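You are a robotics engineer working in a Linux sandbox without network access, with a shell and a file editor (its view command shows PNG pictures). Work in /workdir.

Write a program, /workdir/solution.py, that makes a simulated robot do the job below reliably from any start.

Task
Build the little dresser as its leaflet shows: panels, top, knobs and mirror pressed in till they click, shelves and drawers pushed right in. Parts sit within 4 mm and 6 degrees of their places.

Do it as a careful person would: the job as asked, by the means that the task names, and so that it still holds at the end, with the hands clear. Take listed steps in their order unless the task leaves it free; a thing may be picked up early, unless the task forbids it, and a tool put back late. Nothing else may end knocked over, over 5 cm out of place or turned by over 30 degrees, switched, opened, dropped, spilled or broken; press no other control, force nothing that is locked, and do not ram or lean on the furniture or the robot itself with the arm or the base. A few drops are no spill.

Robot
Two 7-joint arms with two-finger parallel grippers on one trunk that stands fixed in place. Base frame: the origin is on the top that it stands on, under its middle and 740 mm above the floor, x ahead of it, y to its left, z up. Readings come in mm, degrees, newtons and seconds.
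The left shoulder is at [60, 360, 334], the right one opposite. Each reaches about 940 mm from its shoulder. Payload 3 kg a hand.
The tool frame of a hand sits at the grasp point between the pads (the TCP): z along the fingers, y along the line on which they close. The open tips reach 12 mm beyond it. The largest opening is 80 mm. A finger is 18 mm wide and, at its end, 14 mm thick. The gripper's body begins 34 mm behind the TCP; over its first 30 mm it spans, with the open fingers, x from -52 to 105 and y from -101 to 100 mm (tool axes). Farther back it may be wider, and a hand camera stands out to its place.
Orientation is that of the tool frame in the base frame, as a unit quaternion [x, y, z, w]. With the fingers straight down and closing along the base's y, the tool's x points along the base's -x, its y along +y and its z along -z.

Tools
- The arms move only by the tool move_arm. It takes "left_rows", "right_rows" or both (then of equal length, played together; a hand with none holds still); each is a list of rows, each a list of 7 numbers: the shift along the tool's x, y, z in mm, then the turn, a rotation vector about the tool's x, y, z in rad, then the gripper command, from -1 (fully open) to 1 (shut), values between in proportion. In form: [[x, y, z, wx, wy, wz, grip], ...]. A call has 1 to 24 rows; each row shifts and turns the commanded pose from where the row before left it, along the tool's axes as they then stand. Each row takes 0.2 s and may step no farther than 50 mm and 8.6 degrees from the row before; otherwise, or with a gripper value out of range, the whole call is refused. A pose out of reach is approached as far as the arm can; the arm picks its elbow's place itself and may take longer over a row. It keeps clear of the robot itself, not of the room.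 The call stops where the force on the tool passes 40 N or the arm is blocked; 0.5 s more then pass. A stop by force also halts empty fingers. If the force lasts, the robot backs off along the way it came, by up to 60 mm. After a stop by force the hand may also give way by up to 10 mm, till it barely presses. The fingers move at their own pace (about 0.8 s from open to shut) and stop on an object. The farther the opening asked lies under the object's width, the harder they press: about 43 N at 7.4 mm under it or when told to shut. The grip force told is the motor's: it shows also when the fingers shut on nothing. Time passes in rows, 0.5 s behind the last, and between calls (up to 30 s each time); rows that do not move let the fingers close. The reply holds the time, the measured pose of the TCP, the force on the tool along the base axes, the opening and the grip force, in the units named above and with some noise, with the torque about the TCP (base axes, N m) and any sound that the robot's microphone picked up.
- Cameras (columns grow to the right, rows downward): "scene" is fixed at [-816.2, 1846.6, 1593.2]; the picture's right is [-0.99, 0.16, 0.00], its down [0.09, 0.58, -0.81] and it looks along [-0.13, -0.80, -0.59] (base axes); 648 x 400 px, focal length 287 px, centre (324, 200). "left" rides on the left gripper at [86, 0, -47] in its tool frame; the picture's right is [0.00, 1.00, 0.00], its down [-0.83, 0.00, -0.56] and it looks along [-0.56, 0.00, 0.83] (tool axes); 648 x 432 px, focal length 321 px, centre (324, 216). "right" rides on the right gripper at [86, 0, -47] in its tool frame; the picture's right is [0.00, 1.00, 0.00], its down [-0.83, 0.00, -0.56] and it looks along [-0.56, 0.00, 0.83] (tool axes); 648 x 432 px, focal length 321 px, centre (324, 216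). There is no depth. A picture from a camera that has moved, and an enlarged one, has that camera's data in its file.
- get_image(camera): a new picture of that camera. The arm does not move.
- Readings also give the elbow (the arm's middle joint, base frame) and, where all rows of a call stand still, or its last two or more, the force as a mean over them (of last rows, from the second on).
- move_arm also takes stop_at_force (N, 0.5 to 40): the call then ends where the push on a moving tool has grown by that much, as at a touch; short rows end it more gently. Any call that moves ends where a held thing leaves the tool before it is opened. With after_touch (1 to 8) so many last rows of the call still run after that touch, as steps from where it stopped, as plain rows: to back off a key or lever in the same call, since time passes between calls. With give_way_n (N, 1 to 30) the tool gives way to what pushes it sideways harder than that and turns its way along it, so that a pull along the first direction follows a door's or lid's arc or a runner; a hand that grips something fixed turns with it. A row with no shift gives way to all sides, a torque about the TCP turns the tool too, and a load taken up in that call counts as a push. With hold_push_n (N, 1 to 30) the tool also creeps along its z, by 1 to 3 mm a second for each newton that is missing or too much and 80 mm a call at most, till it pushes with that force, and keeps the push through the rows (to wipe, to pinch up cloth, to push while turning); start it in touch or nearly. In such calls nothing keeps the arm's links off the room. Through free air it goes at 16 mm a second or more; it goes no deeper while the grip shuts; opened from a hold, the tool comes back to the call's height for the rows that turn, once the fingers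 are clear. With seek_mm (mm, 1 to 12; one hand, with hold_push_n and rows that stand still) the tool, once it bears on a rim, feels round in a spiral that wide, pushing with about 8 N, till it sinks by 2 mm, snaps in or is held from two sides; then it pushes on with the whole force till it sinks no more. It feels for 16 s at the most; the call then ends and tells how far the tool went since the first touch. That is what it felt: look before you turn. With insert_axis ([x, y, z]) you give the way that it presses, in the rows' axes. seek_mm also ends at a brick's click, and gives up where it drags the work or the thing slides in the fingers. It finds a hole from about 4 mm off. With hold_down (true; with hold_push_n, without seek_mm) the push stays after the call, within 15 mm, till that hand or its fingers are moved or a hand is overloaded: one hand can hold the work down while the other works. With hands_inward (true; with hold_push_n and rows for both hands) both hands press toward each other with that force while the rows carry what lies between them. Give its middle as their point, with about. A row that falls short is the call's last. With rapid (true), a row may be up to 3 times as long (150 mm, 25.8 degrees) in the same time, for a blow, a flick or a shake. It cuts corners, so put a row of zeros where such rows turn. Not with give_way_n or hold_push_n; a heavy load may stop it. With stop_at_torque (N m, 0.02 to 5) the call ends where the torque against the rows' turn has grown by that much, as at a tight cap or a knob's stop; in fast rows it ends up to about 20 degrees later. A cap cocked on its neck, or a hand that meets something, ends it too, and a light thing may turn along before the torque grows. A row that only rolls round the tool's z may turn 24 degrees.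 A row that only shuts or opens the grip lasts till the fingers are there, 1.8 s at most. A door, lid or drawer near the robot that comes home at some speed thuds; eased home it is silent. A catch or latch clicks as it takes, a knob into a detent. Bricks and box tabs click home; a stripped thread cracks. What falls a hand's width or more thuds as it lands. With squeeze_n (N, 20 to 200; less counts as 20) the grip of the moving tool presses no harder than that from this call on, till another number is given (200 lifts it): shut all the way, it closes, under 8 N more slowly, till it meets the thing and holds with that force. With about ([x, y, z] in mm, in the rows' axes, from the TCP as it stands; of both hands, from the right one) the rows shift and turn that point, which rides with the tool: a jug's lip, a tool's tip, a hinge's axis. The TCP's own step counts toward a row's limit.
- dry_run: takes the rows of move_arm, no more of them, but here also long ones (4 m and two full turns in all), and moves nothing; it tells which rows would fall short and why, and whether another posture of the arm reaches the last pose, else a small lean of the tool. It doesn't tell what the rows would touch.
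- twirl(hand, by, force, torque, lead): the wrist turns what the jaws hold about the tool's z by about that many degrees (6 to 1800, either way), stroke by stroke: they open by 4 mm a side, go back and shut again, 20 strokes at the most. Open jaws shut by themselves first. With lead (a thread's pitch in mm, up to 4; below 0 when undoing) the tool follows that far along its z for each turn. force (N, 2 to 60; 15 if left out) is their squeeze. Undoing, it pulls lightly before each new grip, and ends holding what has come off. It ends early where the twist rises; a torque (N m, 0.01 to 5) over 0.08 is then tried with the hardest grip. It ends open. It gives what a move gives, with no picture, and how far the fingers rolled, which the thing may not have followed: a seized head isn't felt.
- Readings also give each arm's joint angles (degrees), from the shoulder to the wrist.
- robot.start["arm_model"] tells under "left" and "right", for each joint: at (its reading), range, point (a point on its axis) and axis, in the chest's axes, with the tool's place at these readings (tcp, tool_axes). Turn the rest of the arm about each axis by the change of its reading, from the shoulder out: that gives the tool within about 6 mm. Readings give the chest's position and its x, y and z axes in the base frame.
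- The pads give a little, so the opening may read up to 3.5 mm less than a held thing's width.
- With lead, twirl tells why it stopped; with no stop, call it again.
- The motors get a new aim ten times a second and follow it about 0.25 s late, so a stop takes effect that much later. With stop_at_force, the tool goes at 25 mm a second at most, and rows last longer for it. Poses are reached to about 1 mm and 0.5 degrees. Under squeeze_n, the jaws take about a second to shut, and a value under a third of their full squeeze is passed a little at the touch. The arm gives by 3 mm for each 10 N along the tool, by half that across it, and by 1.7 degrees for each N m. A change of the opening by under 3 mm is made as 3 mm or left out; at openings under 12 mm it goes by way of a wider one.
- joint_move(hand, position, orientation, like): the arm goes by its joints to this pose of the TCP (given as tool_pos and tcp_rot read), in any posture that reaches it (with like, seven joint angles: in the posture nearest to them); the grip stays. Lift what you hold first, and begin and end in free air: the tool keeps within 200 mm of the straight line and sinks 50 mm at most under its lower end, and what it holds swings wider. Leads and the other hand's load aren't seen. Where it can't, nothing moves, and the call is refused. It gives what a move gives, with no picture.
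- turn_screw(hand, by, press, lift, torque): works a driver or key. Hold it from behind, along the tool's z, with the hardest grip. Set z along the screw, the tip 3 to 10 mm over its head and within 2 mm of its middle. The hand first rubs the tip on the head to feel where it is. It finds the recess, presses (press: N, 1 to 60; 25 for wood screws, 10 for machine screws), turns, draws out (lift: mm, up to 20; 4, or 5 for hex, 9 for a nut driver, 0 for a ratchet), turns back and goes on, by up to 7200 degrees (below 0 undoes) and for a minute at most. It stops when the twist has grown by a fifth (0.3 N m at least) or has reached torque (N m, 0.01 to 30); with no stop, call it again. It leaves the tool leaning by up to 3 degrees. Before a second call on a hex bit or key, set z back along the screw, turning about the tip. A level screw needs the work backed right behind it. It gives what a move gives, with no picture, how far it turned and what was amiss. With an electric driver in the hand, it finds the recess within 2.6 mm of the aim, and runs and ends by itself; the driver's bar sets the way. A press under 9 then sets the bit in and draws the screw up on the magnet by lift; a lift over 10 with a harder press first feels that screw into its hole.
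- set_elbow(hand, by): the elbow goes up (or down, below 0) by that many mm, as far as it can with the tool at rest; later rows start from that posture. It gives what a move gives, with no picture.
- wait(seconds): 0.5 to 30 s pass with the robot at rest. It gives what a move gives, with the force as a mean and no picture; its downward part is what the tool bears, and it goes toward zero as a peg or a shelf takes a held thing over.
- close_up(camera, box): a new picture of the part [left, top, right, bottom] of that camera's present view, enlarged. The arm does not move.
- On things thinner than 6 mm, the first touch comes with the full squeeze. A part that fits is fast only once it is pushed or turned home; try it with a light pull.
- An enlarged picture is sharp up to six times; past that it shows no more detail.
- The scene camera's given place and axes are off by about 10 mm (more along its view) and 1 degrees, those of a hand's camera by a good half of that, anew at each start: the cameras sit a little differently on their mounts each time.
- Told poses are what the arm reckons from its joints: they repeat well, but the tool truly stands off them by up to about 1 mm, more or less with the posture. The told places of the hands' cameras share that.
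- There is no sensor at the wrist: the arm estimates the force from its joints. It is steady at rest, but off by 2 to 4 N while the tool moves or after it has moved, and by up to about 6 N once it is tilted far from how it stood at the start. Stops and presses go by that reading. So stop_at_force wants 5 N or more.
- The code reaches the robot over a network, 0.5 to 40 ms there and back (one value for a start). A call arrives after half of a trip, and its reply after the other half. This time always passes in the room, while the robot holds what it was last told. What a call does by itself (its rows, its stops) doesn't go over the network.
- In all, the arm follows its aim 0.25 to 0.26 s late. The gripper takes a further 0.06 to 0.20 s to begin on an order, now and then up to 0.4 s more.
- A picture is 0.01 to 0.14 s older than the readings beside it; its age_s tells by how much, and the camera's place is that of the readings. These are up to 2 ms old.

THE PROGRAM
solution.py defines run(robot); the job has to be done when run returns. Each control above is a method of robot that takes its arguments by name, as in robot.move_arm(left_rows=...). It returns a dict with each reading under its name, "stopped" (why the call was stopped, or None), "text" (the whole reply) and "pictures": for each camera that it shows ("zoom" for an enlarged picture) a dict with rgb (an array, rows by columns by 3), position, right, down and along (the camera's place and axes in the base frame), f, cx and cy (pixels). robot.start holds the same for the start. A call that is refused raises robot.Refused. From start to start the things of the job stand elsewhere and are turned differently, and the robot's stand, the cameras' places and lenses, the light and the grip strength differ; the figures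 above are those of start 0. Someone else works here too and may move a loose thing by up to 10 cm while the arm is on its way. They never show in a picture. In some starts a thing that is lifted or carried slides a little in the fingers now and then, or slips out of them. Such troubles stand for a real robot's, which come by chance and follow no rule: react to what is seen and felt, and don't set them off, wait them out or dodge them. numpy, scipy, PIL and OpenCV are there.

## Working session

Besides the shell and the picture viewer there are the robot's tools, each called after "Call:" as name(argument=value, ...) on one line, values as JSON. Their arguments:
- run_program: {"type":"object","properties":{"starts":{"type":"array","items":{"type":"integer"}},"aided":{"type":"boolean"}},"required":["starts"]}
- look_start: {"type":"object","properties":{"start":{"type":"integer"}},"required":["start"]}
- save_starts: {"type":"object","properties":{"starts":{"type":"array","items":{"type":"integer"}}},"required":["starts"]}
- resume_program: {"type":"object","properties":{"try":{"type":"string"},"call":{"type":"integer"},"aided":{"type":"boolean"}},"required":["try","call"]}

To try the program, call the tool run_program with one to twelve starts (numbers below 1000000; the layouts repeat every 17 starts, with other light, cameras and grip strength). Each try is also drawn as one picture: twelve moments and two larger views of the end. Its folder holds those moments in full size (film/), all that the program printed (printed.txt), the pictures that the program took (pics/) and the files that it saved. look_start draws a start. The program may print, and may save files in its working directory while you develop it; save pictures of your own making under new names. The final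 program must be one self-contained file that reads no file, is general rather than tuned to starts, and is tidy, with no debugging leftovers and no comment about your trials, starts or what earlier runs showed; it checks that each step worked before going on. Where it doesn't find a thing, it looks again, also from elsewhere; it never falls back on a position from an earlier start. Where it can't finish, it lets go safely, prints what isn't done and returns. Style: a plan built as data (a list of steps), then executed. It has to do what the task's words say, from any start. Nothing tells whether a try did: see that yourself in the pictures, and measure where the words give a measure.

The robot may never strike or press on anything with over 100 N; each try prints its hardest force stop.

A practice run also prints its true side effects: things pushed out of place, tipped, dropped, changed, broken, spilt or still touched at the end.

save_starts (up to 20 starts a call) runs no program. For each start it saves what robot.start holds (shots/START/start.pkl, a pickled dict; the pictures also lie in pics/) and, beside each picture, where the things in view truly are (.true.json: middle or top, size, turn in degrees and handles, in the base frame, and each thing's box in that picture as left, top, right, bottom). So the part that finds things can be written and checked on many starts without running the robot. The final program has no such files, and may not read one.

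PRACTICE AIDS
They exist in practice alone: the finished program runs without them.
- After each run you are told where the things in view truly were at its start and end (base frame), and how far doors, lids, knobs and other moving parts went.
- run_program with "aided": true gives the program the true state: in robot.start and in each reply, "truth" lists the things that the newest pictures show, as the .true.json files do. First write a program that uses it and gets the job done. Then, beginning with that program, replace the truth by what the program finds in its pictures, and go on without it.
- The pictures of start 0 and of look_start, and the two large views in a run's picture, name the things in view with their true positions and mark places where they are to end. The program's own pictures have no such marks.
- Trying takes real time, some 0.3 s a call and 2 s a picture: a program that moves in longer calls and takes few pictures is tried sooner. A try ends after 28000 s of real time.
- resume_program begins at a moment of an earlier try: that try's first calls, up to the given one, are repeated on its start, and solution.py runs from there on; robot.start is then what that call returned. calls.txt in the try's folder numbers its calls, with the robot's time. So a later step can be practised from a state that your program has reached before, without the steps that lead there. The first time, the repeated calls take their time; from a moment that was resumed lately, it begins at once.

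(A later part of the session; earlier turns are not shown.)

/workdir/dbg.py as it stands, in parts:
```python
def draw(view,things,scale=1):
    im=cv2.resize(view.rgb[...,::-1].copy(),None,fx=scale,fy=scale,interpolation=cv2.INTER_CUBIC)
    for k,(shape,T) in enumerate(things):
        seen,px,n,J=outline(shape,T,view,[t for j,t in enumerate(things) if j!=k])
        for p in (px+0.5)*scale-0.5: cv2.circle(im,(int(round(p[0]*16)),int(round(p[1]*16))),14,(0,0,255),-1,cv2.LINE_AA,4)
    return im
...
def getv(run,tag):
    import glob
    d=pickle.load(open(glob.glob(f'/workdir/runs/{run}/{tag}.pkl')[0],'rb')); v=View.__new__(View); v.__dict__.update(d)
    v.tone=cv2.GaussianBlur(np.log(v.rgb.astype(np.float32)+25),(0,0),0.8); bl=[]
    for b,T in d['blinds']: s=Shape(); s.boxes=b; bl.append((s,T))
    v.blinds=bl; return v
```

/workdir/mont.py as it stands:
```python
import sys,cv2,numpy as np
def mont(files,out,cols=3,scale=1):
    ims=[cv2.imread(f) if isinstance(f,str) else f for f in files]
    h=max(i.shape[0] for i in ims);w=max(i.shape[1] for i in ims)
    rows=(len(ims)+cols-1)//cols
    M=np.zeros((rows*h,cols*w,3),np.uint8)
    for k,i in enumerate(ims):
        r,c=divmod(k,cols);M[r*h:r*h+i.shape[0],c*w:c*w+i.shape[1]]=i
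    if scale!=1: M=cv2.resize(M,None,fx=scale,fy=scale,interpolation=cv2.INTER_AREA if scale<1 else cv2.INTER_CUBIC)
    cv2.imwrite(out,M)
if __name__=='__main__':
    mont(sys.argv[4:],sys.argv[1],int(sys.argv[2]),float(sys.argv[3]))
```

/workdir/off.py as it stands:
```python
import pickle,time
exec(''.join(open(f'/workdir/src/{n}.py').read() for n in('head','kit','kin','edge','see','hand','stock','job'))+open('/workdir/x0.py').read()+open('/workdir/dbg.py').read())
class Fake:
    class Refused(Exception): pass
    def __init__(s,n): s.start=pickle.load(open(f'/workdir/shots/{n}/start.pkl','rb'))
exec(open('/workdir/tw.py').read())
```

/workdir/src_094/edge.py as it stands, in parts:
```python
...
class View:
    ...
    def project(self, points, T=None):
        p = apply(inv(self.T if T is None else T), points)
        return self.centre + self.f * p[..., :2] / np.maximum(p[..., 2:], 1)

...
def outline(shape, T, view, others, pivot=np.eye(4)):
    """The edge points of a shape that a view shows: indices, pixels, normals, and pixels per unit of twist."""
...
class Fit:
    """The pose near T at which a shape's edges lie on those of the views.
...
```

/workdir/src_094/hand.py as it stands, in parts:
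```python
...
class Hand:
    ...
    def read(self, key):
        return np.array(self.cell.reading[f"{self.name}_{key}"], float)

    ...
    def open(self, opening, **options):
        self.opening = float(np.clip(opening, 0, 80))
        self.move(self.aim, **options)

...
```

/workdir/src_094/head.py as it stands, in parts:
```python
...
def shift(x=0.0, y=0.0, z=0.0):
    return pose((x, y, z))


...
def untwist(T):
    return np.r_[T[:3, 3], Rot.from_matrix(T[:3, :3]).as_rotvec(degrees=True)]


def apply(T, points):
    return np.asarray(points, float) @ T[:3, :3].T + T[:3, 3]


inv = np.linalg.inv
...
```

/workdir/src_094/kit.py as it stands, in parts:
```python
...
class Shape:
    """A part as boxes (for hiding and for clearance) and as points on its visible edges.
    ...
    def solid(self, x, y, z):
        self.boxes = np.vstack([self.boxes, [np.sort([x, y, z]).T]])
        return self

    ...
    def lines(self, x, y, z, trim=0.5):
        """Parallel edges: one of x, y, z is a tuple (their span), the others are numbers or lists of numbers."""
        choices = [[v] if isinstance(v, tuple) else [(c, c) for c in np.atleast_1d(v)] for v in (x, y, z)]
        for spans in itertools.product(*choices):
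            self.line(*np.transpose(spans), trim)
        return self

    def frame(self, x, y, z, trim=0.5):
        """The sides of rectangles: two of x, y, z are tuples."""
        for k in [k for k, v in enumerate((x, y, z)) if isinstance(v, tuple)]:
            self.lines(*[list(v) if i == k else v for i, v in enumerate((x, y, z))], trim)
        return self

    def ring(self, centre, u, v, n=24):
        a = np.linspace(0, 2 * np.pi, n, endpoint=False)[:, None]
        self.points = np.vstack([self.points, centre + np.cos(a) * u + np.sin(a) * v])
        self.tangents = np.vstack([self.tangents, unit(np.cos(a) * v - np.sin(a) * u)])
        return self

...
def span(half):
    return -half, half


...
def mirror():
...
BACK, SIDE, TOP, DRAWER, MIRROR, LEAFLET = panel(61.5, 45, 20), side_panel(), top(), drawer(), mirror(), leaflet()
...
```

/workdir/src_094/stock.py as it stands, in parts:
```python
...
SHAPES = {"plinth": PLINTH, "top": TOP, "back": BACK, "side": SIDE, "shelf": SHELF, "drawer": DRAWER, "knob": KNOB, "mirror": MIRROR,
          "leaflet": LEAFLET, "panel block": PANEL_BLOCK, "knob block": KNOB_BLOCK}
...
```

```bash
cd /workdir && sed -n 800,830p src/job.py; sed -n 1,160p src/job.py
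```

```text
            log("seek", height(), self.reading["stopped"])
        if height() < kind.entry - 3:
            for force in (8, 16):
                if height() > short + 4 and descend(short + 3, 5, force):
                    break
            if short:
                descend(short, 2, 10)
            elif height() < 5 and not self.clicked(heard):
                self.press(hand, 31 if kind.clicks else 9, hand.T[2, 3] - height() - 6)
                if kind.clicks and not self.clicked(heard) and height() < 3:
                    self.right_itself(hand)
                    self.press(hand, 31, hand.T[2, 3] - height() - 6)
        self.check_hold(hand)
        log("in", height(), self.sounds[heard:])
        part.fitted = self.clicked(heard) if kind.clicks else not short and height() < 4
        if part.fitted or short and height() < min(short + 4, kind.entry - 3):
            part.put(self.lead(part, spot, 0 if part.fitted else max(height(), 0)), self.dresser)
        return part.parent is self.dresser

    def insert(self, hand, part, spot):
        """Puts a held part into its seat and lets go."""
        sees, views = self.shows(hand, self.dresser), []
        if sees:
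            views.append(hand.look(self.room.corners(self.dresser)))
            self.measure(self.dresser, views)
        self.verify_hold(hand)
        for attempt in range(4):
            aside = not sees or attempt >= (1 if part.name in PLATES else 2)
            if self.line_up(hand, part, spot, [] if attempt else views, aside) and self.feel_in(hand, part, spot, attempt or part.name == "knob"):
                return self.let_go(hand, self.grips[hand].opening)
            hand.glide(shift(z=(self.lead(part, spot, KINDS[part.name].entry + 22) - part.T)[2, 3]) @ hand.T, step=5)


# ---------------------------------------------------------------- how the parts are held

# T: the tool in the part's frame. short: how far from home the fingers have to let go of the part; None if it cannot be seated so.
Grip = namedtuple("Grip", "T width opening cost short")
# spare: more grips, for a part that has been dropped. entry: how far it goes into its seat. clear: from how high it is brought in.
Kind = namedtuple("Kind", "grips spare entry clear turns clicks")
# seat: the pose in the dresser, for a place in it. check: what else has to hold there. tumbles: the part will not stay as it is put.
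Spot = namedtuple("Spot", "T seat cost check tumbles", defaults=(None, 0.0, lambda: True, False))
Option = namedtuple("Option", "cost hand grip postures spot")


def pinches(at, closings, leans, width, opening, cost=0.0, short=None, rest=HERE):
    """Grips from the +z of the frame rest, either way round. They close along its y turned by closings, and lean about that line."""
    return [Grip(inv(rest) @ shift(*at) @ turn("z", closing) @ turn("y", lean) @ DOWN @ turn("z", flip), width, opening, cost + abs(lean) / 15, short)
            for closing in closings for lean in leans for flip in (0, 180)]


def boss_grips():
    """The top is seated only with the camera behind it, from where that sees the dresser."""
    return [grip._replace(short=0 if grip.T[1, 0] > 0 and grip.T[2, 0] < 0.6 else None) for grip in pinches((0, 24, 28), [90], LEANS, 46, 62)]


def top_grips():
    rims = [((x, y, 25), 0) for x in (0, -40, 40) for y in (-52.5, 52.5) if x or y < 0] + [((x, 0, 25), 90) for x in (-66.5, 66.5)]
    return boss_grips() + [grip for at, closing in rims for grip in pinches(at, [closing], [0], 3, 14, 4)]


def drawer_grips():
    """By the front, to seat a drawer that stands on its back; by a side wall, aslant, to stand it so; by any wall, to move it."""
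    grips = [grip for x in (0, -25, 25) for grip in pinches((x, 18.5, -5), [0], [0], 37, 52, abs(x) / 10, 20.5)]
    for x in (-50, 50):
        for z, lean in ((-34, 45), (-44, 45), (-40, 38), (-32, 52)):
            grips += pinches((x, 28, z), [90], [lean], 3, 18, abs(lean - 45) / 15 - lean / 15)
        for y in (0, -18, 25):
            grips += pinches((x, y, 27), [90], (0, -15, 15), 3, 16, 1 + abs(y) / 20, rest=LYING_DRAWER)
    for x, (y, width) in itertools.product((0, -25, 25), ((42.8, 3), (-42, 5))):
        grips += pinches((x, y, 28), [0], (0, -15, 15), width, 17, 1.5 + abs(x) / 20, rest=LYING_DRAWER)
    return grips


def knob_grips():
    """Along its axis or aslant, to seat a knob; from any side, to get a lying one out of a tight place."""
    grips = pinches((0, 0, 14.2), (0, 90, 45, 135), [0], 16, 28, short=0)
    for lean, z in ((45, 13.3), (52, 13), (60, 12.3)):
        grips += pinches((0, 7.9, z), [90], [lean], 16, 26, -2, 3)
    grips += pinches((0, 8.2, -1), [90], [135], 16, 26, -6)
    for closing, lean, aside in itertools.product(range(0, 180, 15), (0, -20, 20), (0, -5, 5)):
        square = closing % 90 == 0
        at = apply(turn("z", closing), (aside, 0, 14.5 + abs(lean) / 8))
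        grips += pinches(at, [closing], [lean], 19, 27 if closing == 90 else 32, 1 + abs(aside) / 4 + (closing != 90) + 2 * (not square), rest=LYING_KNOB)
    return grips


def edge_grips(z, height, width, opening, slope=0):
    """Across the edges of a plate that lies on either face, with the fingertips just off the table. height: of the plate's middle at the grip."""
    rests = [shift(z=height) @ turn("x", sign * (90 + slope)) @ shift(z=-z) for sign in (1, -1)]
    return [grip for rest in rests for grip in pinches((0, 0, 12.8), [90], [0], width, opening, 2 + slope / 20, 2.5, rest)]


def face_grips(places, thickness, short):
    """By the faces of a plate that leans somewhere: places are x, z and the leans from there, for one of its halves."""
    return [grip for x, z, leans in places for sign in (-1, 1)
            for grip in pinches((sign * x, 0, z), [0], np.multiply(sign, leans), thickness, thickness + 15, 3, short)]


def spare_panel_grips(half, thick, head):
    places = [(half - 7, 112, (0, 35, 60)), (half - 8, 105, (75, 100)), (half - 8, 62, (60, 90, 120)), (half - 8, 21, (90, 120)), (12, -9, (150, 180))]
    sloping = [grip for slope in (8, 14, 20, 27) for grip in edge_grips(133.5, 2.5 - slope / 10, head, head + 12, slope)]
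    return edge_grips(132.7, thick / 2, head, head + 12) + sloping + face_grips(places, 5, 2.5)


def spare_drawer_grips():
    """By an end of the front, whichever way up the drawer lies; by a side wall, where it stands on its front."""
    ends = [(67.5, 7, 45), (67.5, 18.5, 45), (64.5, 18.5, 0), (67.5, 30, -45), (67.5, 18.5, -45)]
    grips = [Grip(shift(sign * x, y, -2.5) @ turn("z", -sign * (90 + lean)) @ turn("x", -90) @ DOWN @ turn("z", flip), 5, 16, 6, 30)
             for x, y, lean in ends for sign in (-1, 1) for flip in (0, 180)]
    return grips + [grip for x in (-50, 50) for grip in pinches((x, 28, -55), [90], [135], 3, 18)]


PLATES = ("back", "side", "shelf", "mirror")
LEANS = (0, -15, 15, -30, 30, -42, 42)
PANEL_GRIPS = pinches((0, 0, 104), [0], [0], 5, 18, short=0) + pinches((0, 0, 116), [0], LEANS, 5, 18, 0.7, 0)
SHELF_GRIPS = [grip for x, z in ((0, 76), (0, 82), (-30, 82), (30, 82)) for grip in pinches((x, 0, z), [0], LEANS, 4, 16, abs(x) / 15 + z / 8 - 9.5, 0)]
MIRROR_GRIPS = [grip for x, z in ((0, 62), (0, 72), (-16, 67), (16, 67))
                for grip in pinches((x, 0, z), [0], LEANS + (-55, 55), 6, 18, abs(x) / 4 + z / 14 - 4.4, 0)]
SPARE_SIDE_GRIPS = [grip for a in (90, -90) for z, depth, closing, width, cost in ((62, 15.2, 0, 53, 8), (-11.8, 7, 90, 70, 12))
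                    for grip in pinches((0, 0, depth), [closing], [0], width, width + 10, cost, rest=turn("x", a) @ shift(z=-z))]
SPARE_SHELF_GRIPS = face_grips([(46, 78, (30, 50, 70)), (50, 60, (50, 75))], 4, 45) + face_grips([(46, 70, (90,)), (46, 44, (60, 90))], 4, None)
SPARE_MIRROR_GRIPS = edge_grips(70, 3, 74, 80) + face_grips([(22, 52, (60, 85, 110)), (18, 32, (110, 140)), (0, 2, (170,))], 6, 2.5)
BLOCK_GRIPS = [grip for y in (0, -25, 25, -50, 50) for grip in pinches((0, y, 17), [90], LEANS[:3], 40, 50, abs(y) / 25)]
TIP_GRIPS = [Grip(shift(0, 23, 169) @ turn("x", lean) @ DOWN @ turn("z", -90), 46, 58, 0, None) for lean in (48, 40)]
KINDS = {"back": Kind(PANEL_GRIPS, spare_panel_grips(61.5, 5, 40), 9, 70, (0, 180), True),
         "side": Kind(PANEL_GRIPS, spare_panel_grips(44, 12, 32) + SPARE_SIDE_GRIPS, 9, 150, (0, 180), True),
         "top": Kind(top_grips(), [], 8, 95, (0,), True),
         "shelf": Kind(SHELF_GRIPS, SPARE_SHELF_GRIPS, 88, 150, (0, 180), False),
         "drawer": Kind(drawer_grips(), spare_drawer_grips(), 84, 150, (0,), False),
         "knob": Kind(knob_grips(), [], 8, 70, range(0, 360, 30), True),
         "mirror": Kind(MIRROR_GRIPS, SPARE_MIRROR_GRIPS, 12, 80, (0, 180), True),
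         "knob block": Kind(BLOCK_GRIPS, [], 0, 0, (), False)}


def tipped(angle):
    """The dresser tipped about the lower edge of its back. Where it leans too far to wedge, that edge slides forward to save room."""
    return shift(y=np.interp(angle, (60, 90), (54, -54))) @ turn("x", -angle) @ shift(y=-54)


def leaning(T):
    """By how many degrees the dresser is tipped back."""
    return np.degrees(np.arctan2(-T[2, 1], T[2, 2] + abs(T[2, 0])))


def tipping(start, end):
    """The dresser's poses while it is tipped from one angle to another, as a function of the first."""
    return lambda T: [shift(z=1.5 * (a != end)) @ T @ inv(tipped(start)) @ tipped(a) for a in np.linspace(start, end, 10)[1:]]


def lifting(height):
    return lambda T: [shift(z=height) @ T]


FLAT_SHELF, UPRIGHT_SHELF = shift(y=44, z=2) @ turn("x", 90), shift(y=42)
BACKSTOPS = [turn("z", a) @ shift(x, -half - 44) for a, half, places in ((90, 66, (0, -35, 35, -70, 70)), (0, 118, (0,))) for x in places]
PRY_GRIPS = [Grip(inv(FLAT_SHELF) @ shift(y=-49, z=2.1) @ turn("x", 5) @ shift(y=24, z=12) @ DOWN @ turn("z", flip), 0, 48, 0, None) for flip in (0, 180)]


def prying(T):
    """How a fingertip moves that raises a flat shelf by one edge, as shifts of its pose T. It keeps pressing the other edge on a backstop that yields."""
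    degrees = np.linspace(0, 89.3, 20)
    a, foot, radius = np.radians(degrees), np.interp(degrees, (0, 60), (94.5, 98)), np.interp(degrees, (50, 70), (88, 86.5))
    shifts = zip(foot - radius * np.cos(a) - 2 * np.sin(a), radius * np.sin(a) + 2 * np.cos(a) - 2)
    return [T @ inv(FLAT_SHELF) @ shift(0, y, z) @ FLAT_SHELF for y, z in shifts]


def footing(part):
    """The place on the table under the middle of a part."""
    return level(part.T @ shift(*part.shape.middle))


def edge_on(part, grip):
    """Whether a grip is on the faces of a plate, so that the hand's camera sees only its edge."""
    return part.name in PLATES and grip.width < 10


def sagging(T):
    """How a part may have slid down between the pads of a hand at T, in the tool's axes."""
    return [shift(*far * T[2, :3] * (-1, 0, -1)) for far in (10, 20, 29)]


def handy(T, spot):
    """Whether a hand may come to a spot pointing so: down to the table, or at least level to a seat."""
    return T[2, 2] < (-0.2 if spot.seat is None else 0.05)


class Planner(Scout):
    """Chooses hands, grips and places."""

    def __init__(self, robot):
        super().__init__(robot)
```

```bash
cd /workdir && cat ov.py | head -40; timeout 200 python3 ov.py 3 0.62 095_156:137 095_156:138 095_156:139 095_156:142 095_156:144 095_156:148
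```

```text
# python3 ov.py cols scale RUN:N[:raw]...  -> overlay of the model as it was before each picture's fit
exec(open('off.py').read())
import sys
from mont import mont
ims=[]
for a in sys.argv[3:]:
    run,n,*names=a.split(':'); v=getv(run.replace('_','_start'),f'v{int(n):03d}')
    things=[(SHAPES[m],T) for m,T in v.model if m!='leaflet' and m in SHAPES]
    ims.append(v.rgb[...,::-1].copy() if names==['raw'] else draw(v,things))
mont(ims,'pics/m1.png',int(sys.argv[1]),float(sys.argv[2]))
```

View /workdir/pics/m1.png

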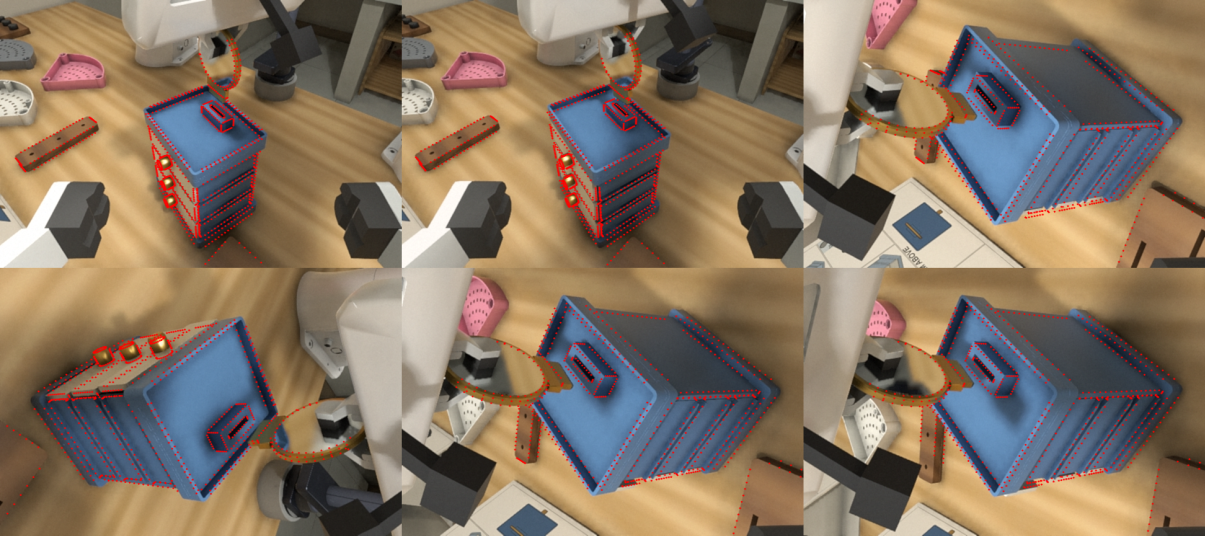

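```bash
cd /workdir && cat > t14.py <<'E'
exec(open('off.py').read())
from mont import mont
ims=[]
for n in (136,137,138,139,142,144):
    v=getv('095_start156',f'v{n:03d}')
    things=[(SHAPES[m],T) for m,T in v.model if m in('mirror','top')]
    M=[T for m,T in v.model if m=='mirror'][0]
    im=draw(v,things)
    c=v.project(apply(M,(0,0,15))[None])[0] if hasattr(v,'project') else None
    print(n,c,im.shape)
    x,y=int(c[0]),int(c[1]); 
    im=cv2.copyMakeBorder(im,200,200,200,200,0); raw=cv2.copyMakeBorder(v.rgb[...,::-1].copy(),200,200,200,200,0)
    s=im.shape[0]-400; s=s/v.rgb.shape[0]
    ims.append(cv2.resize(im[int(y*s)+200-int(110*s):int(y*s)+200+int(110*s),int(x*s)+200-int(130*s):int(x*s)+200+int(130*s)],(520,440),interpolation=cv2.INTER_CUBIC))
mont(ims,'pics/m1.png',3,1)
E
timeout 100 python3 t14.py
```

```text
136 [334.77 224.46] (432, 648, 3)
137 [350.23 128.92] (432, 648, 3)
138 [348.3  129.06] (432, 648, 3)
139 [213.65 161.88] (432, 648, 3)
142 [458.52 256.91] (432, 648, 3)
144 [210.79 162.51] (432, 648, 3)
```

View /workdir/pics/m1.png

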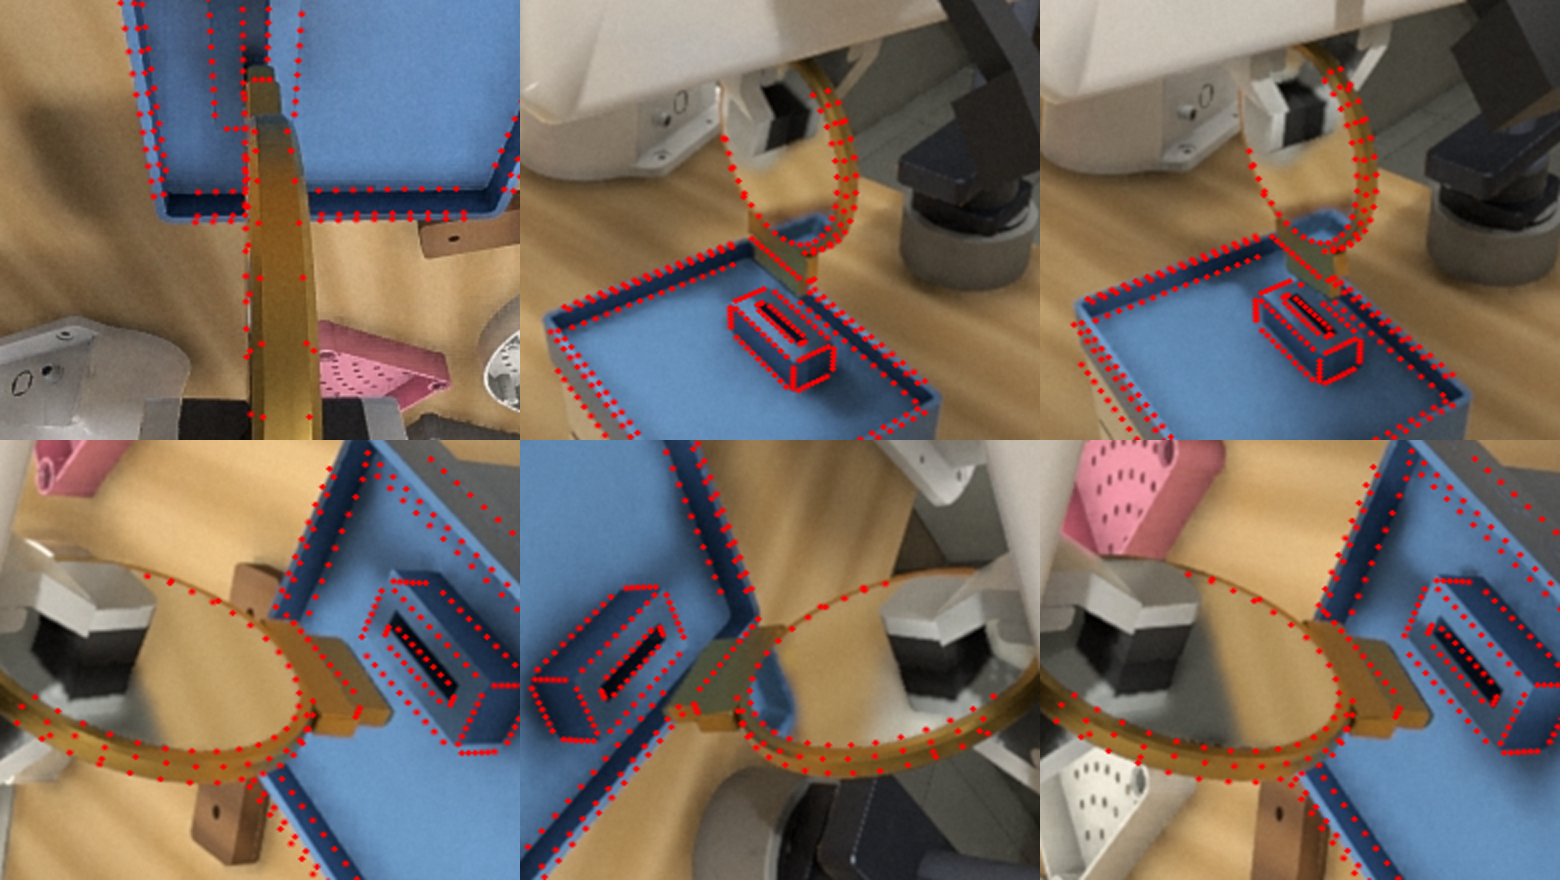

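```bash
cd /workdir && cat src/kit.py | sed -n 1,200p; cat src/edge.py
```

```text
# ---------------------------------------------------------------- the parts
# Each part goes into its seat along its own -z. The dresser's frame is the plinth's: y to the back, z up.

class Shape:
    """A part as boxes (for hiding and for clearance) and as points on its visible edges.

    A round part is turned about its z; its edges are those seen from the side of its x."""

    def __init__(self, round=False):
        self.round = round
        self.boxes, self.points, self.tangents = np.empty((0, 2, 3)), np.empty((0, 3)), np.empty((0, 3))

    @property
    def middle(self):
        return (self.boxes[:, 0].min(0) + self.boxes[:, 1].max(0)) / 2

    @property
    def half(self):
        return self.boxes[:, 1].max(0) - self.middle

    def solid(self, x, y, z):
        self.boxes = np.vstack([self.boxes, [np.sort([x, y, z]).T]])
        return self

    def line(self, a, b, trim=0.5):
        a, b = np.array(a, float), np.array(b, float)
        length = np.linalg.norm(b - a)
        n = int(np.clip(1.6 * np.sqrt(length), 2, 30))
        along = np.linspace(trim, length - trim, n + 2)[1:-1, None]
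        self.points = np.vstack([self.points, a + along * unit(b - a)])
        self.tangents = np.vstack([self.tangents, np.tile(unit(b - a), (n, 1))])
        return self

    def lines(self, x, y, z, trim=0.5):
        """Parallel edges: one of x, y, z is a tuple (their span), the others are numbers or lists of numbers."""
        choices = [[v] if isinstance(v, tuple) else [(c, c) for c in np.atleast_1d(v)] for v in (x, y, z)]
        for spans in itertools.product(*choices):
            self.line(*np.transpose(spans), trim)
        return self

    def frame(self, x, y, z, trim=0.5):
        """The sides of rectangles: two of x, y, z are tuples."""
        for k in [k for k, v in enumerate((x, y, z)) if isinstance(v, tuple)]:
            self.lines(*[list(v) if i == k else v for i, v in enumerate((x, y, z))], trim)
        return self

    def ring(self, centre, u, v, n=24):
        a = np.linspace(0, 2 * np.pi, n, endpoint=False)[:, None]
        self.points = np.vstack([self.points, centre + np.cos(a) * u + np.sin(a) * v])
        self.tangents = np.vstack([self.tangents, unit(np.cos(a) * v - np.sin(a) * u)])
        return self

    def add(self, other, T):
        """Joins another shape, placed at T with its axes parallel to these."""
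        self.boxes = np.vstack([self.boxes, np.sort(apply(T, other.boxes), 1)])
        if other.round == self.round:
            self.points = np.vstack([self.points, apply(T, other.points)])
            self.tangents = np.vstack([self.tangents, other.tangents @ T[:3, :3].T])
        return self

    def skin(self, spacing):
        """Points on the faces of the boxes."""
        out = []
        for lo, hi in self.boxes:
            grid = np.array(list(itertools.product(*[np.linspace(a, b, 1 + int(np.ceil((b - a) / spacing))) for a, b in zip(lo, hi)])))
            out.append(grid[(np.isclose(grid, lo) | np.isclose(grid, hi)).any(1)])
        return np.vstack(out)


def span(half):
    return -half, half


def panel(half, foot, head):
    s = Shape().solid(span(half), span(2.5), (0, 122)).solid(span(foot), span(2.5), (-9, 0)).solid(span(head), span(2.5), (122, 128))
    s.lines([-half, half], [-2.5, 2.5], (0, 122)).lines([-half, half], span(2.5), [0, 122])
    s.lines((-half, -head), [-2.5, 2.5], 122).lines((head, half), [-2.5, 2.5], 122).lines([-head, head], span(2.5), 122)
    return s.lines([-head, head], [-2.5, 2.5], (122, 127.5)).frame(span(head - 1.2), span(1.3), 130, 0.2)


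def side_panel():
    s = panel(44, 35, 16)
    for low, high, edge in ((4, 7, 7), (35.5, 38.5, 35.5), (43.3, 46.3, 46.3), (77.5, 80.5, 77.5), (85.3, 88.3, 88.3)):
        s.solid(span(44), span(6.5), (low, high)).lines(span(44), [-6.5, 6.5], edge)
        s.lines([-44, 44], (2.5, 6.5), edge).lines([-44, 44], (-6.5, -2.5), edge)
    return s


def drawer():
    s = Shape().solid(span(61), (0, 37), (-5, 0)).solid(span(51.5), (0, 3), (-88.9, -5)).solid(span(51.5), (0, 33), (-88.9, -85.5))
    s.solid((48.5, 51.5), (0, 33), (-88.9, -5)).solid((-51.5, -48.5), (0, 33), (-88.9, -5))
    s.frame(span(61), (0, 37), [-5, 0], 2).lines([-61, 61], 37, (-5, 0)).lines([-51.5, 51.5], 0, (-85.5, -5))
    s.lines([-51.5, -48.5, 48.5, 51.5], 33, (-85.5, -5)).lines(span(48.5), 33, [-85.5, -88.9]).frame(span(48.5), 3, (-85.5, -5))
    return s.ring((0, 18.5, 0), (3.3, 0, 0), (0, 3.3, 0), 16)


def top():
    s = Shape().solid(span(68), span(54), (0, 12)).solid(span(23), (14, 34), (12, 28))
    for sign in (-1, 1):
        s.solid((65 * sign, 68 * sign), span(54), (12, 22)).solid(span(68), (51 * sign, 54 * sign), (12, 22))
    s.frame(span(68), span(54), [0, 22], 6).frame(span(65), span(51), [12, 22], 4).lines([-23, 23], [14, 34], (12, 28))
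    return s.frame(span(23), (14, 34), [12, 28]).frame(span(15.3), (21.2, 26.8), 28)


def mirror():
    s = Shape().solid(span(15), span(2.5), (-12, 0)).solid(span(20), span(3), (0, 10)).lines(span(20), [-3, 3], 0).lines([-20, 20], span(3), 0)
    for a in np.radians([12, 28, 45, 62, 78]):
        s.solid(span(39.5 * np.cos(a)), span(3), (47.5 - 39.5 * np.sin(a), 47.5 + 39.5 * np.sin(a)))
    for sign, (y, radius) in itertools.product((-1, 1), ((3, 36), (2, 39.6))):
        s.ring((0, sign * y, 47.5), (radius, 0, 0), (0, 0, radius), 40)
    return s


def knob():
    s = Shape(round=True).solid(span(2.6), span(2.6), (-7.7, 0)).solid(span(5.3), span(5.3), (0, 13.5))
    s.solid(span(7.2), span(3), (0.3, 12)).solid(span(3), span(7.2), (0.3, 12))
    for radius, z, n in ((7.5, 0, 24), (6.45, 13.5, 24), (1.9, -8, 12)):
        s.ring((0, 0, z), (radius, 0, 0), (0, radius, 0), n)
    for _ in range(3):
        s.lines(0, [-7.9, 7.9], (1, 11.5), 0).lines(0, [-2.9, 2.9], (-5, 0), 0)
    return s


def leaflet():
    """A board that leans back along y, on a stand."""
    s = Shape()
    for k in range(28):
        s.solid(span(210), (5.57 * k - 100, 97 - 1.4 * k), (9.5 * k, 9.5 * k + 9.5))
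    return s


PLINTH = Shape().solid(span(68), span(54), (0, 18)).frame(span(68), span(54), [0, 18], 6).frame(span(45.3), (41.2, 46.8), 18)
PLINTH.frame((56.2, 61.8), (-38.3, 32.3), 18).frame((-61.8, -56.2), (-38.3, 32.3), 18)
BACK, SIDE, TOP, DRAWER, MIRROR, LEAFLET = panel(61.5, 45, 20), side_panel(), top(), drawer(), mirror(), leaflet()
SHELF = Shape().solid(span(56), span(2), (0, 88)).frame(span(56), [-2, 2], (0, 88), 3)
SHELF.lines([-56, 56], span(2), [3, 85]).lines([-53, 53], span(2), 88)
KNOB = knob()
LEAFLET_FACE = Shape().solid(span(1), span(1), span(1)).lines(span(210), -97, 5.5).lines(span(210), 55.4, 265.5)
LEAFLET_FACE.line((-210, -97, 5.5), (-210, 55.4, 265.5)).line((210, -97, 5.5), (210, 55.4, 265.5))
FINGER = Shape().solid(span(9.6), (-0.3, 15), (-12, 12.5)).solid(span(11.5), (-0.3, 27), (-40, -9))
COLUMN = Shape().solid(span(50), span(62), (0, 400)).solid((-140, 62), span(50), (0, 400))
GRIPPER = Shape().solid((-53, 30), span(101), (-100, -34)).solid((30, 110), span(15), (-80, -42)).solid(span(50), span(50), (-300, -100))
PANEL_BLOCK = Shape().solid(span(66), span(118), (0, 19)).frame(span(66), span(118), [0, 19], 6)
KNOB_BLOCK = Shape().solid(span(20), span(72), (0, 17)).frame(span(20), span(72), [0, 17], 5)
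def hidden(eye, points, things):
    """Which points lie behind a box of things, a list of (shape, pose), as seen from eye."""
    out = np.zeros(len(points), bool)
    for shape, T in things:
        e = apply(inv(T), eye)
        d = (apply(inv(T), points) - e)[:, None] + 1e-9
        t0, t1 = (shape.boxes[:, 0] + 0.12 - e) / d, (shape.boxes[:, 1] - 0.12 - e) / d
        near, far = np.minimum(t0, t1).max(2), np.maximum(t0, t1).min(2)
        out |= ((near < far) & (near < 1) & (far > 0)).any(1)
    return out


def told_pose(picture):
    return pose(picture["position"], Rot.from_matrix(np.array([picture[k] for k in ("right", "down", "along")]).T).as_matrix())


class View:
    """One picture. told is its camera's pose by the arm's readings, and mount the true pose in that frame."""

    def __init__(self, picture, told, mount=np.eye(4), blinds=(), tint=None):
        self.told, self.T = told, told @ mount
        self.f, self.centre = picture["f"], np.array([picture["cx"], picture["cy"]]) - 0.5
        self.rgb, self.blinds, self.tint = np.asarray(picture["rgb"]), list(blinds), tint
        self.size = np.array(self.rgb.shape[1::-1])
        self.tone = cv2.GaussianBlur(np.log(self.rgb.astype(np.float32) + 25), (0, 0), 0.8)

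    def remount(self, mount):
        self.T = self.told @ mount

    def project(self, points, T=None):
        p = apply(inv(self.T if T is None else T), points)
        return self.centre + self.f * p[..., :2] / np.maximum(p[..., 2:], 1)

    def meets(self, pixels, z):
        """The points at height z that pixels show."""
        rays = (pixels - self.centre) / self.f @ self.T[:3, :2].T + self.T[:3, 2]
        return self.T[:3, 3] + rays * (z - self.T[2, 3]) / rays[..., 2:]

    def inside(self, pixels, border=3):
        return ((pixels > border) & (pixels < self.size - 1 - np.array(border))).all(-1)

    def edges(self, pixels, normals, reach):
        """Edge strength (0 to 1) at the peaks across each point, in half pixels, and the peaks' offsets."""
        steps = np.arange(-2 * reach - 3, 2 * reach + 4) / 2
        across = pixels[:, None] + steps[:, None] * normals[:, None]
        tangent = (normals[:, ::-1] * (1, -1))[:, None]
        tone = sum(cv2.remap(self.tone, (across + s * tangent).astype(np.float32), None, cv2.INTER_LINEAR,
                             borderMode=cv2.BORDER_REPLICATE) for s in (-3, -1.5, 0, 1.5, 3)) / 5
        g = np.linalg.norm(tone[:, 4:] - tone[:, :-4], axis=2)
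        before, here, after = g[:, :-2], g[:, 1:-1], g[:, 2:]
        strength = np.where((here > before) & (here >= after), here ** 2 / (here ** 2 + 0.07 ** 2), 0)
        return strength, steps[3:-3] + np.clip(0.25 * (before - after) / np.minimum(before - 2 * here + after, -1e-9), -0.25, 0.25)


def outline(shape, T, view, others, pivot=np.eye(4)):
    """The edge points of a shape that a view shows: indices, pixels, normals, and pixels per unit of twist."""
    eye = view.T[:3, 3]
    facing = turn("z", np.degrees(np.arctan2(*apply(inv(T), eye)[1::-1]))) if shape.round else HERE
    points = apply(facing, shape.points)
    world = apply(T, points)
    pixels = view.project(world)
    along = view.project(world + 0.1 * shape.tangents @ (T @ facing)[:3, :3].T) - pixels
    seen = np.flatnonzero(view.inside(pixels) & (np.linalg.norm(along, axis=1) > 0.02 * view.f / np.linalg.norm(world - eye, axis=1)))
    seen = seen[~hidden(eye, world[seen], [(shape, T @ facing), *others, *view.blinds])]
    normals = unit(along[seen])[:, ::-1] * (-1, 1)
    moved = [view.project(apply(T @ pivot @ twist(0.01 * e) @ inv(pivot), points[seen])) - pixels[seen] for e in np.eye(6)]
    return seen, pixels[seen], normals, 100 * (np.array(moved) * normals).sum(2).T


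class Fit:
    """The pose near T at which a shape's edges lie on those of the views.

    spread gives the doubt about T along and about the axes of pivot, a frame on the shape (mm, degrees; 0 is certain).
    score is the share of the visible edges that were found, weight the same but less where those are few,
    and proof how many were found beyond what chance gives."""

    def __init__(self, shape, T, views, spread, others=(), pivot=np.eye(4)):
        self.shape, self.T, self.views, self.others, self.pivot = shape, T, views, list(others), pivot
        self.spread = np.array(spread, float)
        self.score, self.weight, self.proof, self.matches = 0.0, 0.0, 0.0, []
        self.offset = np.zeros(6)
        if self.search():
            for width in (2.5, 1.5, 1.0, 0.7):
                self.refine(width)

    def advance(self, step):
        self.offset = self.offset + step
        self.T = self.T @ self.pivot @ twist(step * self.spread) @ inv(self.pivot)

    def search(self):
        """Cross-entropy search for the twist that brings most edge points onto edges."""
        lines = [(view, *outline(self.shape, self.T, view, self.others, self.pivot)[1:]) for view in self.views]
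        lines = [line for line in lines if len(line[1])]
        if sum(len(line[1]) for line in lines) < 12:
            return False
        J = np.vstack([line[3] for line in lines]) * self.spread
        reach = int(np.clip(2.5 * np.percentile(np.linalg.norm(J, axis=1), 90), 4, 90))
        peaks = np.vstack([view.edges(pixels, normals, reach)[0] for view, pixels, normals, _ in lines]).astype(np.float32)
        rng = np.random.default_rng(0)
        tries, step = rng.normal(size=(3000, 6)), 0.5
        for _ in range(7):
            blur = max(0.7, 0.12 * step * reach)
            field = np.max([np.roll(peaks, k, 1) * np.exp(-k * k / 8 / blur ** 2) for k in range(-int(4 * blur), int(4 * blur) + 1)], 0)
            column = np.clip(np.rint(2 * (tries @ J.T + reach)).astype(int), 0, 4 * reach)
            gain = field[np.arange(len(J)), column].mean(1) - 0.004 * (tries ** 2 * (self.spread > 0)).sum(1)
            best = tries[np.argsort(-gain)[:25]]
            tries = np.vstack([best, np.repeat(best, 30, 0) + step * rng.normal(size=(750, 6)) * rng.uniform(0, 1, (750, 6))])
            step *= 0.6
        self.advance(best[0])
        return True

    def refine(self, width):
        """A robust least squares step to the nearest edges."""
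        self.matches, rows = [], []
        for view in self.views:
            seen, pixels, normals, J = outline(self.shape, self.T, view, self.others, self.pivot)
            if len(seen):
                strength, at = view.edges(pixels, normals, 5)
                merit = strength * np.exp(-0.5 * (at / (1.5 * width)) ** 2)
                k = np.arange(len(seen)), merit.argmax(1)
                self.matches.append((view, self.shape.points[seen], pixels + at[k][:, None] * normals, normals, merit[k]))
                rows.append(np.c_[J * self.spread, at[k], merit[k]])
        if not rows:
            return
        rows = np.vstack(rows)
        J, gap, merit, step = rows[:, :6], rows[:, 6], rows[:, 7], np.zeros(6)
        for _ in range(4):
            w = 0.5 * merit / (1 + ((gap - J @ step) / width) ** 2)
            H = J.T @ (J * w[:, None]) + np.eye(6)
            step = np.linalg.solve(H, J.T @ (w * gap) - self.offset)
        self.advance(step)
        self.score, self.weight, self.proof = merit.mean(), merit.sum() / (len(merit) + 15), (merit - 0.45).sum()


def calibrate(fits, T):
    """From fits of one part that rests on the table at about T: the true pose of the camera in its told frame, and of the part."""
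    matches = [m for fit in fits for m in fit.matches]
    moved = lambda x: shift(*T[:3, 3]) @ twist(x) @ shift(*-T[:3, 3]) @ T

    def misfit(x):
        gaps = [((view.project(apply(moved(x[6:12]), points), view.told @ twist(x[:6]) @ twist(wobble)) - pixels) * normals).sum(1) * merit
                for wobble, (view, points, pixels, normals, merit) in zip(x[12:].reshape(-1, 6), matches)]
        gaps = np.concatenate(gaps)
        return np.r_[gaps / (1 + gaps ** 2) ** 0.25, x / prior]

    prior = np.r_[[10] * 3, [1] * 3, 50, 50, 0.3, 0.05, 0.05, 20, np.tile([0.3] * 3 + [0.05] * 3, len(matches))]
    x = least_squares(misfit, np.zeros(len(prior)), x_scale=prior).x
    return twist(x[:6]), moved(x[6:12])
```

```bash
cd /workdir && cat > t14.py <<'E'
exec(open('off.py').read())
from mont import mont
def mirror2():
    s=mirror()
    s.lines([-20,20],[-3,3],(0,12)).lines([-15,15],[-2.5,2.5],(-10,0)).frame(span(13.8),span(1.3),-12,0.2)
    return s
M2=mirror2()
ims=[]
for n in (137,139,142,144,147,148):
    v=getv('095_start156',f'v{n:03d}')
    M=[T for m,T in v.model if m=='mirror'][0]
    f=Fit(M2,M,[v],(3,1,3,0.4,5,0.4),[],shift(z=62))
    f0=Fit(MIRROR,M,[v],(3,1,3,0.4,5,0.4),[],shift(z=62))
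    print(n,round(f.score,2),untwist(inv(M)@f.T).round(1),round(f0.score,2),untwist(inv(M)@f0.T).round(1))
    c=v.project(apply(f.T,(0,0,2))[None])[0]; x,y=int(c[0]),int(c[1]); r=45; k=5.6
    im=cv2.resize(v.rgb[y-r:y+r,x-r:x+r,::-1].copy(),None,fx=k,fy=k,interpolation=cv2.INTER_CUBIC)
    _,px,_,_=outline(M2,f.T,v,[])
    for p in px:
        cv2.circle(im,(int((p[0]-x+r+.5)*k),int((p[1]-y+r+.5)*k)),1,(0,0,255),-1)
    ims.append(im)
mont(ims,'pics/m1.png',3,1)
E
timeout 100 python3 t14.py
```

```text
137 0.72 [ 0.8 -0.2  0.  -0.1  0.2  0.1] 0.71 [ 1.4 -0.2  0.  -0.1 -0.6  0.1]
139 0.64 [ 6.  -0.2  1.  -0.2 -7.1  0.1] 0.7 [ 1.7  0.6  0.4  0.2 -1.8 -0.1]
142 0.71 [ 7.3 -0.4  1.3 -0.1 -7.2  0.1] 0.72 [ 0.2 -0.2  0.6 -0.1  1.   0.1]
144 0.67 [ 6.8 -0.2  1.1 -0.2 -8.7  0.2] 0.68 [ 1.3  0.5  0.4  0.2 -1.9 -0.1]
147 0.57 [ 5.7  0.1  1.4  0.  -6.3 -0. ] 0.67 [ 1.7  0.1  0.9  0.1 -1.7 -0.1]
148 0.66 [ 4.4 -0.2  0.7 -0.2 -5.7  0.1] 0.7 [ 1.4  0.3  0.4  0.1 -1.9 -0.1]
```

View /workdir/pics/m1.png

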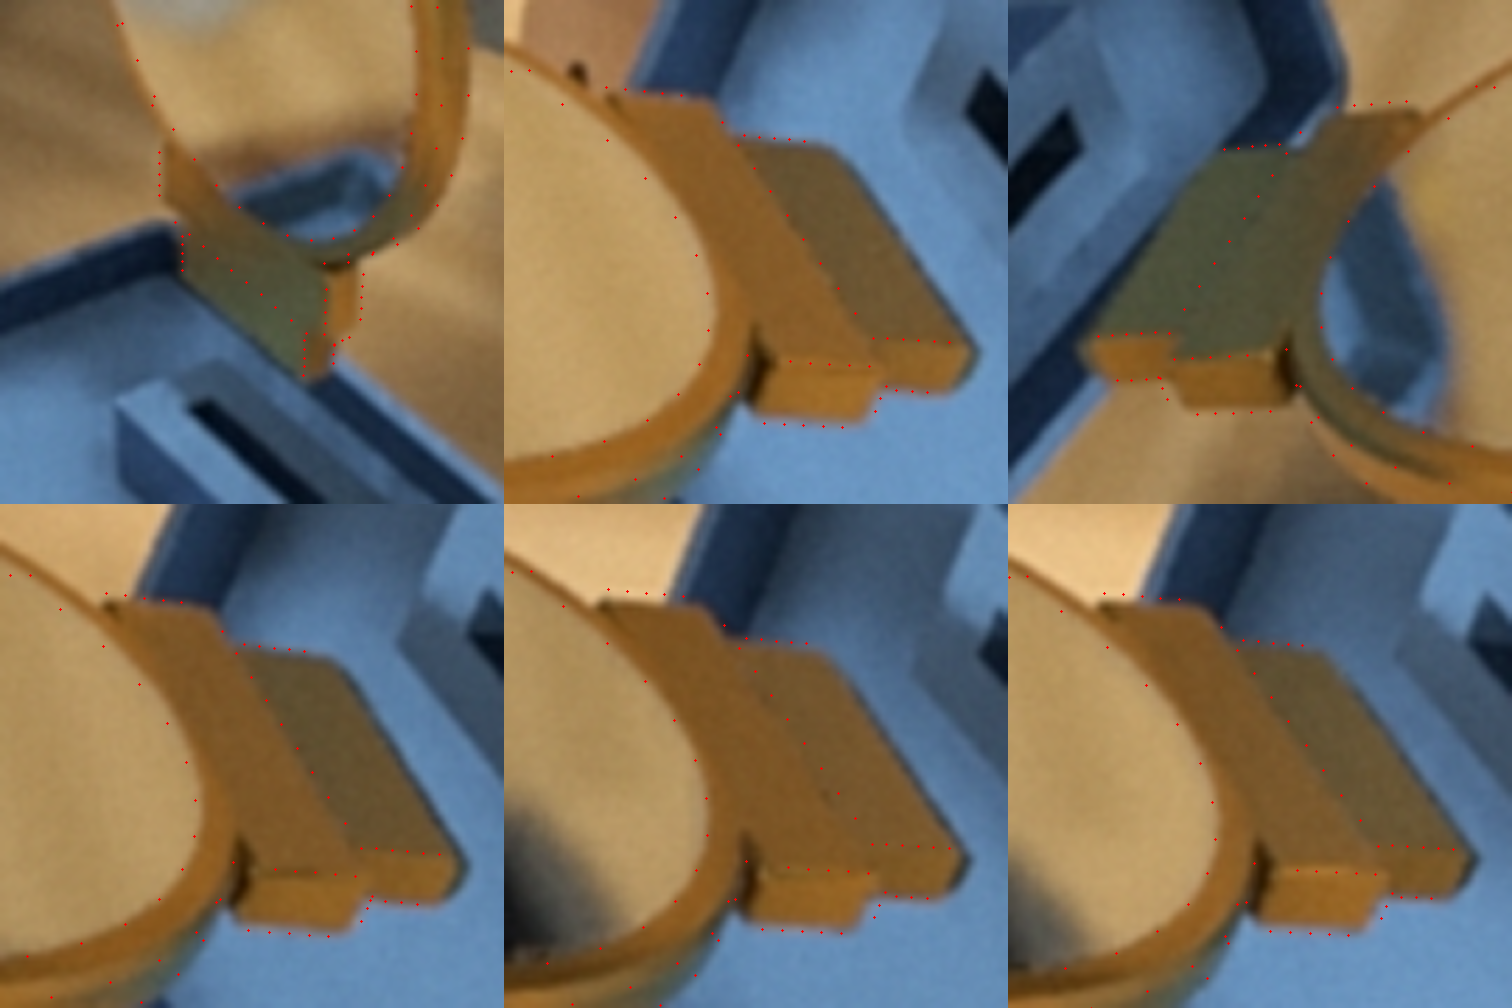

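```bash
cd /workdir && cat > t14.py <<'E'
exec(open('off.py').read())
from mont import mont
def mirror2(w=20,t=3,z0=0,tw=15,tt=2.5,zb=-11):
    s = Shape().solid(span(tw), span(tt), (zb, 0)).solid(span(w), span(t), (z0, 12))
    s.lines(span(w), [-t, t], z0).lines([-w, w], span(t), z0).lines([-w,w],[-t,t],(z0,12)).lines([-tw,tw],[-tt,tt],(zb+1,0)).frame(span(tw),span(tt),zb,0.5)
    for a in np.radians([12, 28, 45, 62, 78]):
        s.solid(span(39.5 * np.cos(a)), span(3), (47.5 - 39.5 * np.sin(a), 47.5 + 39.5 * np.sin(a)))
    for sign, (y, radius) in itertools.product((-1, 1), ((3, 36), (2, 39.6))):
        s.ring((0, sign * y, 47.5), (radius, 0, 0), (0, 0, radius), 40)
    return s
vs=[getv('095_start156',f'v{n:03d}') for n in (137,138,139,142,143,144,147,148)]
Ms=[]
for v in vs:
    M=[T for m,T in v.model if m=='mirror'][0]
    Ms.append(Fit(mirror2(),M,[v],(3,1,3,0.4,7,0.4),[],shift(z=62)).T)
def sc(**k):
    s=mirror2(**k); return np.mean([Fit(s,M,[v],(.5,.5,.5,0.3,.5,0.3),[],shift(z=30)).score for v,M in zip(vs,Ms)])
cur=dict(w=20,t=3,z0=0,tw=15,tt=2.5,zb=-11)
for key,vals in (('w',(18,18.5,19,19.5,20)),('t',(2.25,2.5,2.75,3,3.25)),('tw',(14,14.5,15,15.5)),('tt',(2,2.25,2.5,2.75)),('zb',(-12.5,-12,-11.5,-11,-10.5,-10)),('z0',(-.5,0,.5,1)),('w',(18.5,19,19.5,20))):
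    r=[sc(**{**cur,key:x}) for x in vals]; cur[key]=vals[int(np.argmax(r))]; print(key,vals,np.round(r,3))
print(cur)
E
timeout 500 python3 t14.py
```

```text
w (18, 18.5, 19, 19.5, 20) [0.69 0.72 0.73 0.72 0.69]
t (2.25, 2.5, 2.75, 3, 3.25) [0.71 0.73 0.74 0.73 0.72]
tw (14, 14.5, 15, 15.5) [0.71 0.73 0.74 0.72]
tt (2, 2.25, 2.5, 2.75) [0.73 0.74 0.74 0.72]
zb (-12.5, -12, -11.5, -11, -10.5, -10) [0.68 0.7  0.73 0.74 0.74 0.73]
z0 (-0.5, 0, 0.5, 1) [0.72 0.74 0.75 0.74]
w (18.5, 19, 19.5, 20) [0.72 0.75 0.75 0.72]
{'w': 19.5, 't': 2.75, 'z0': 0.5, 'tw': 15, 'tt': 2.25, 'zb': -11}
```

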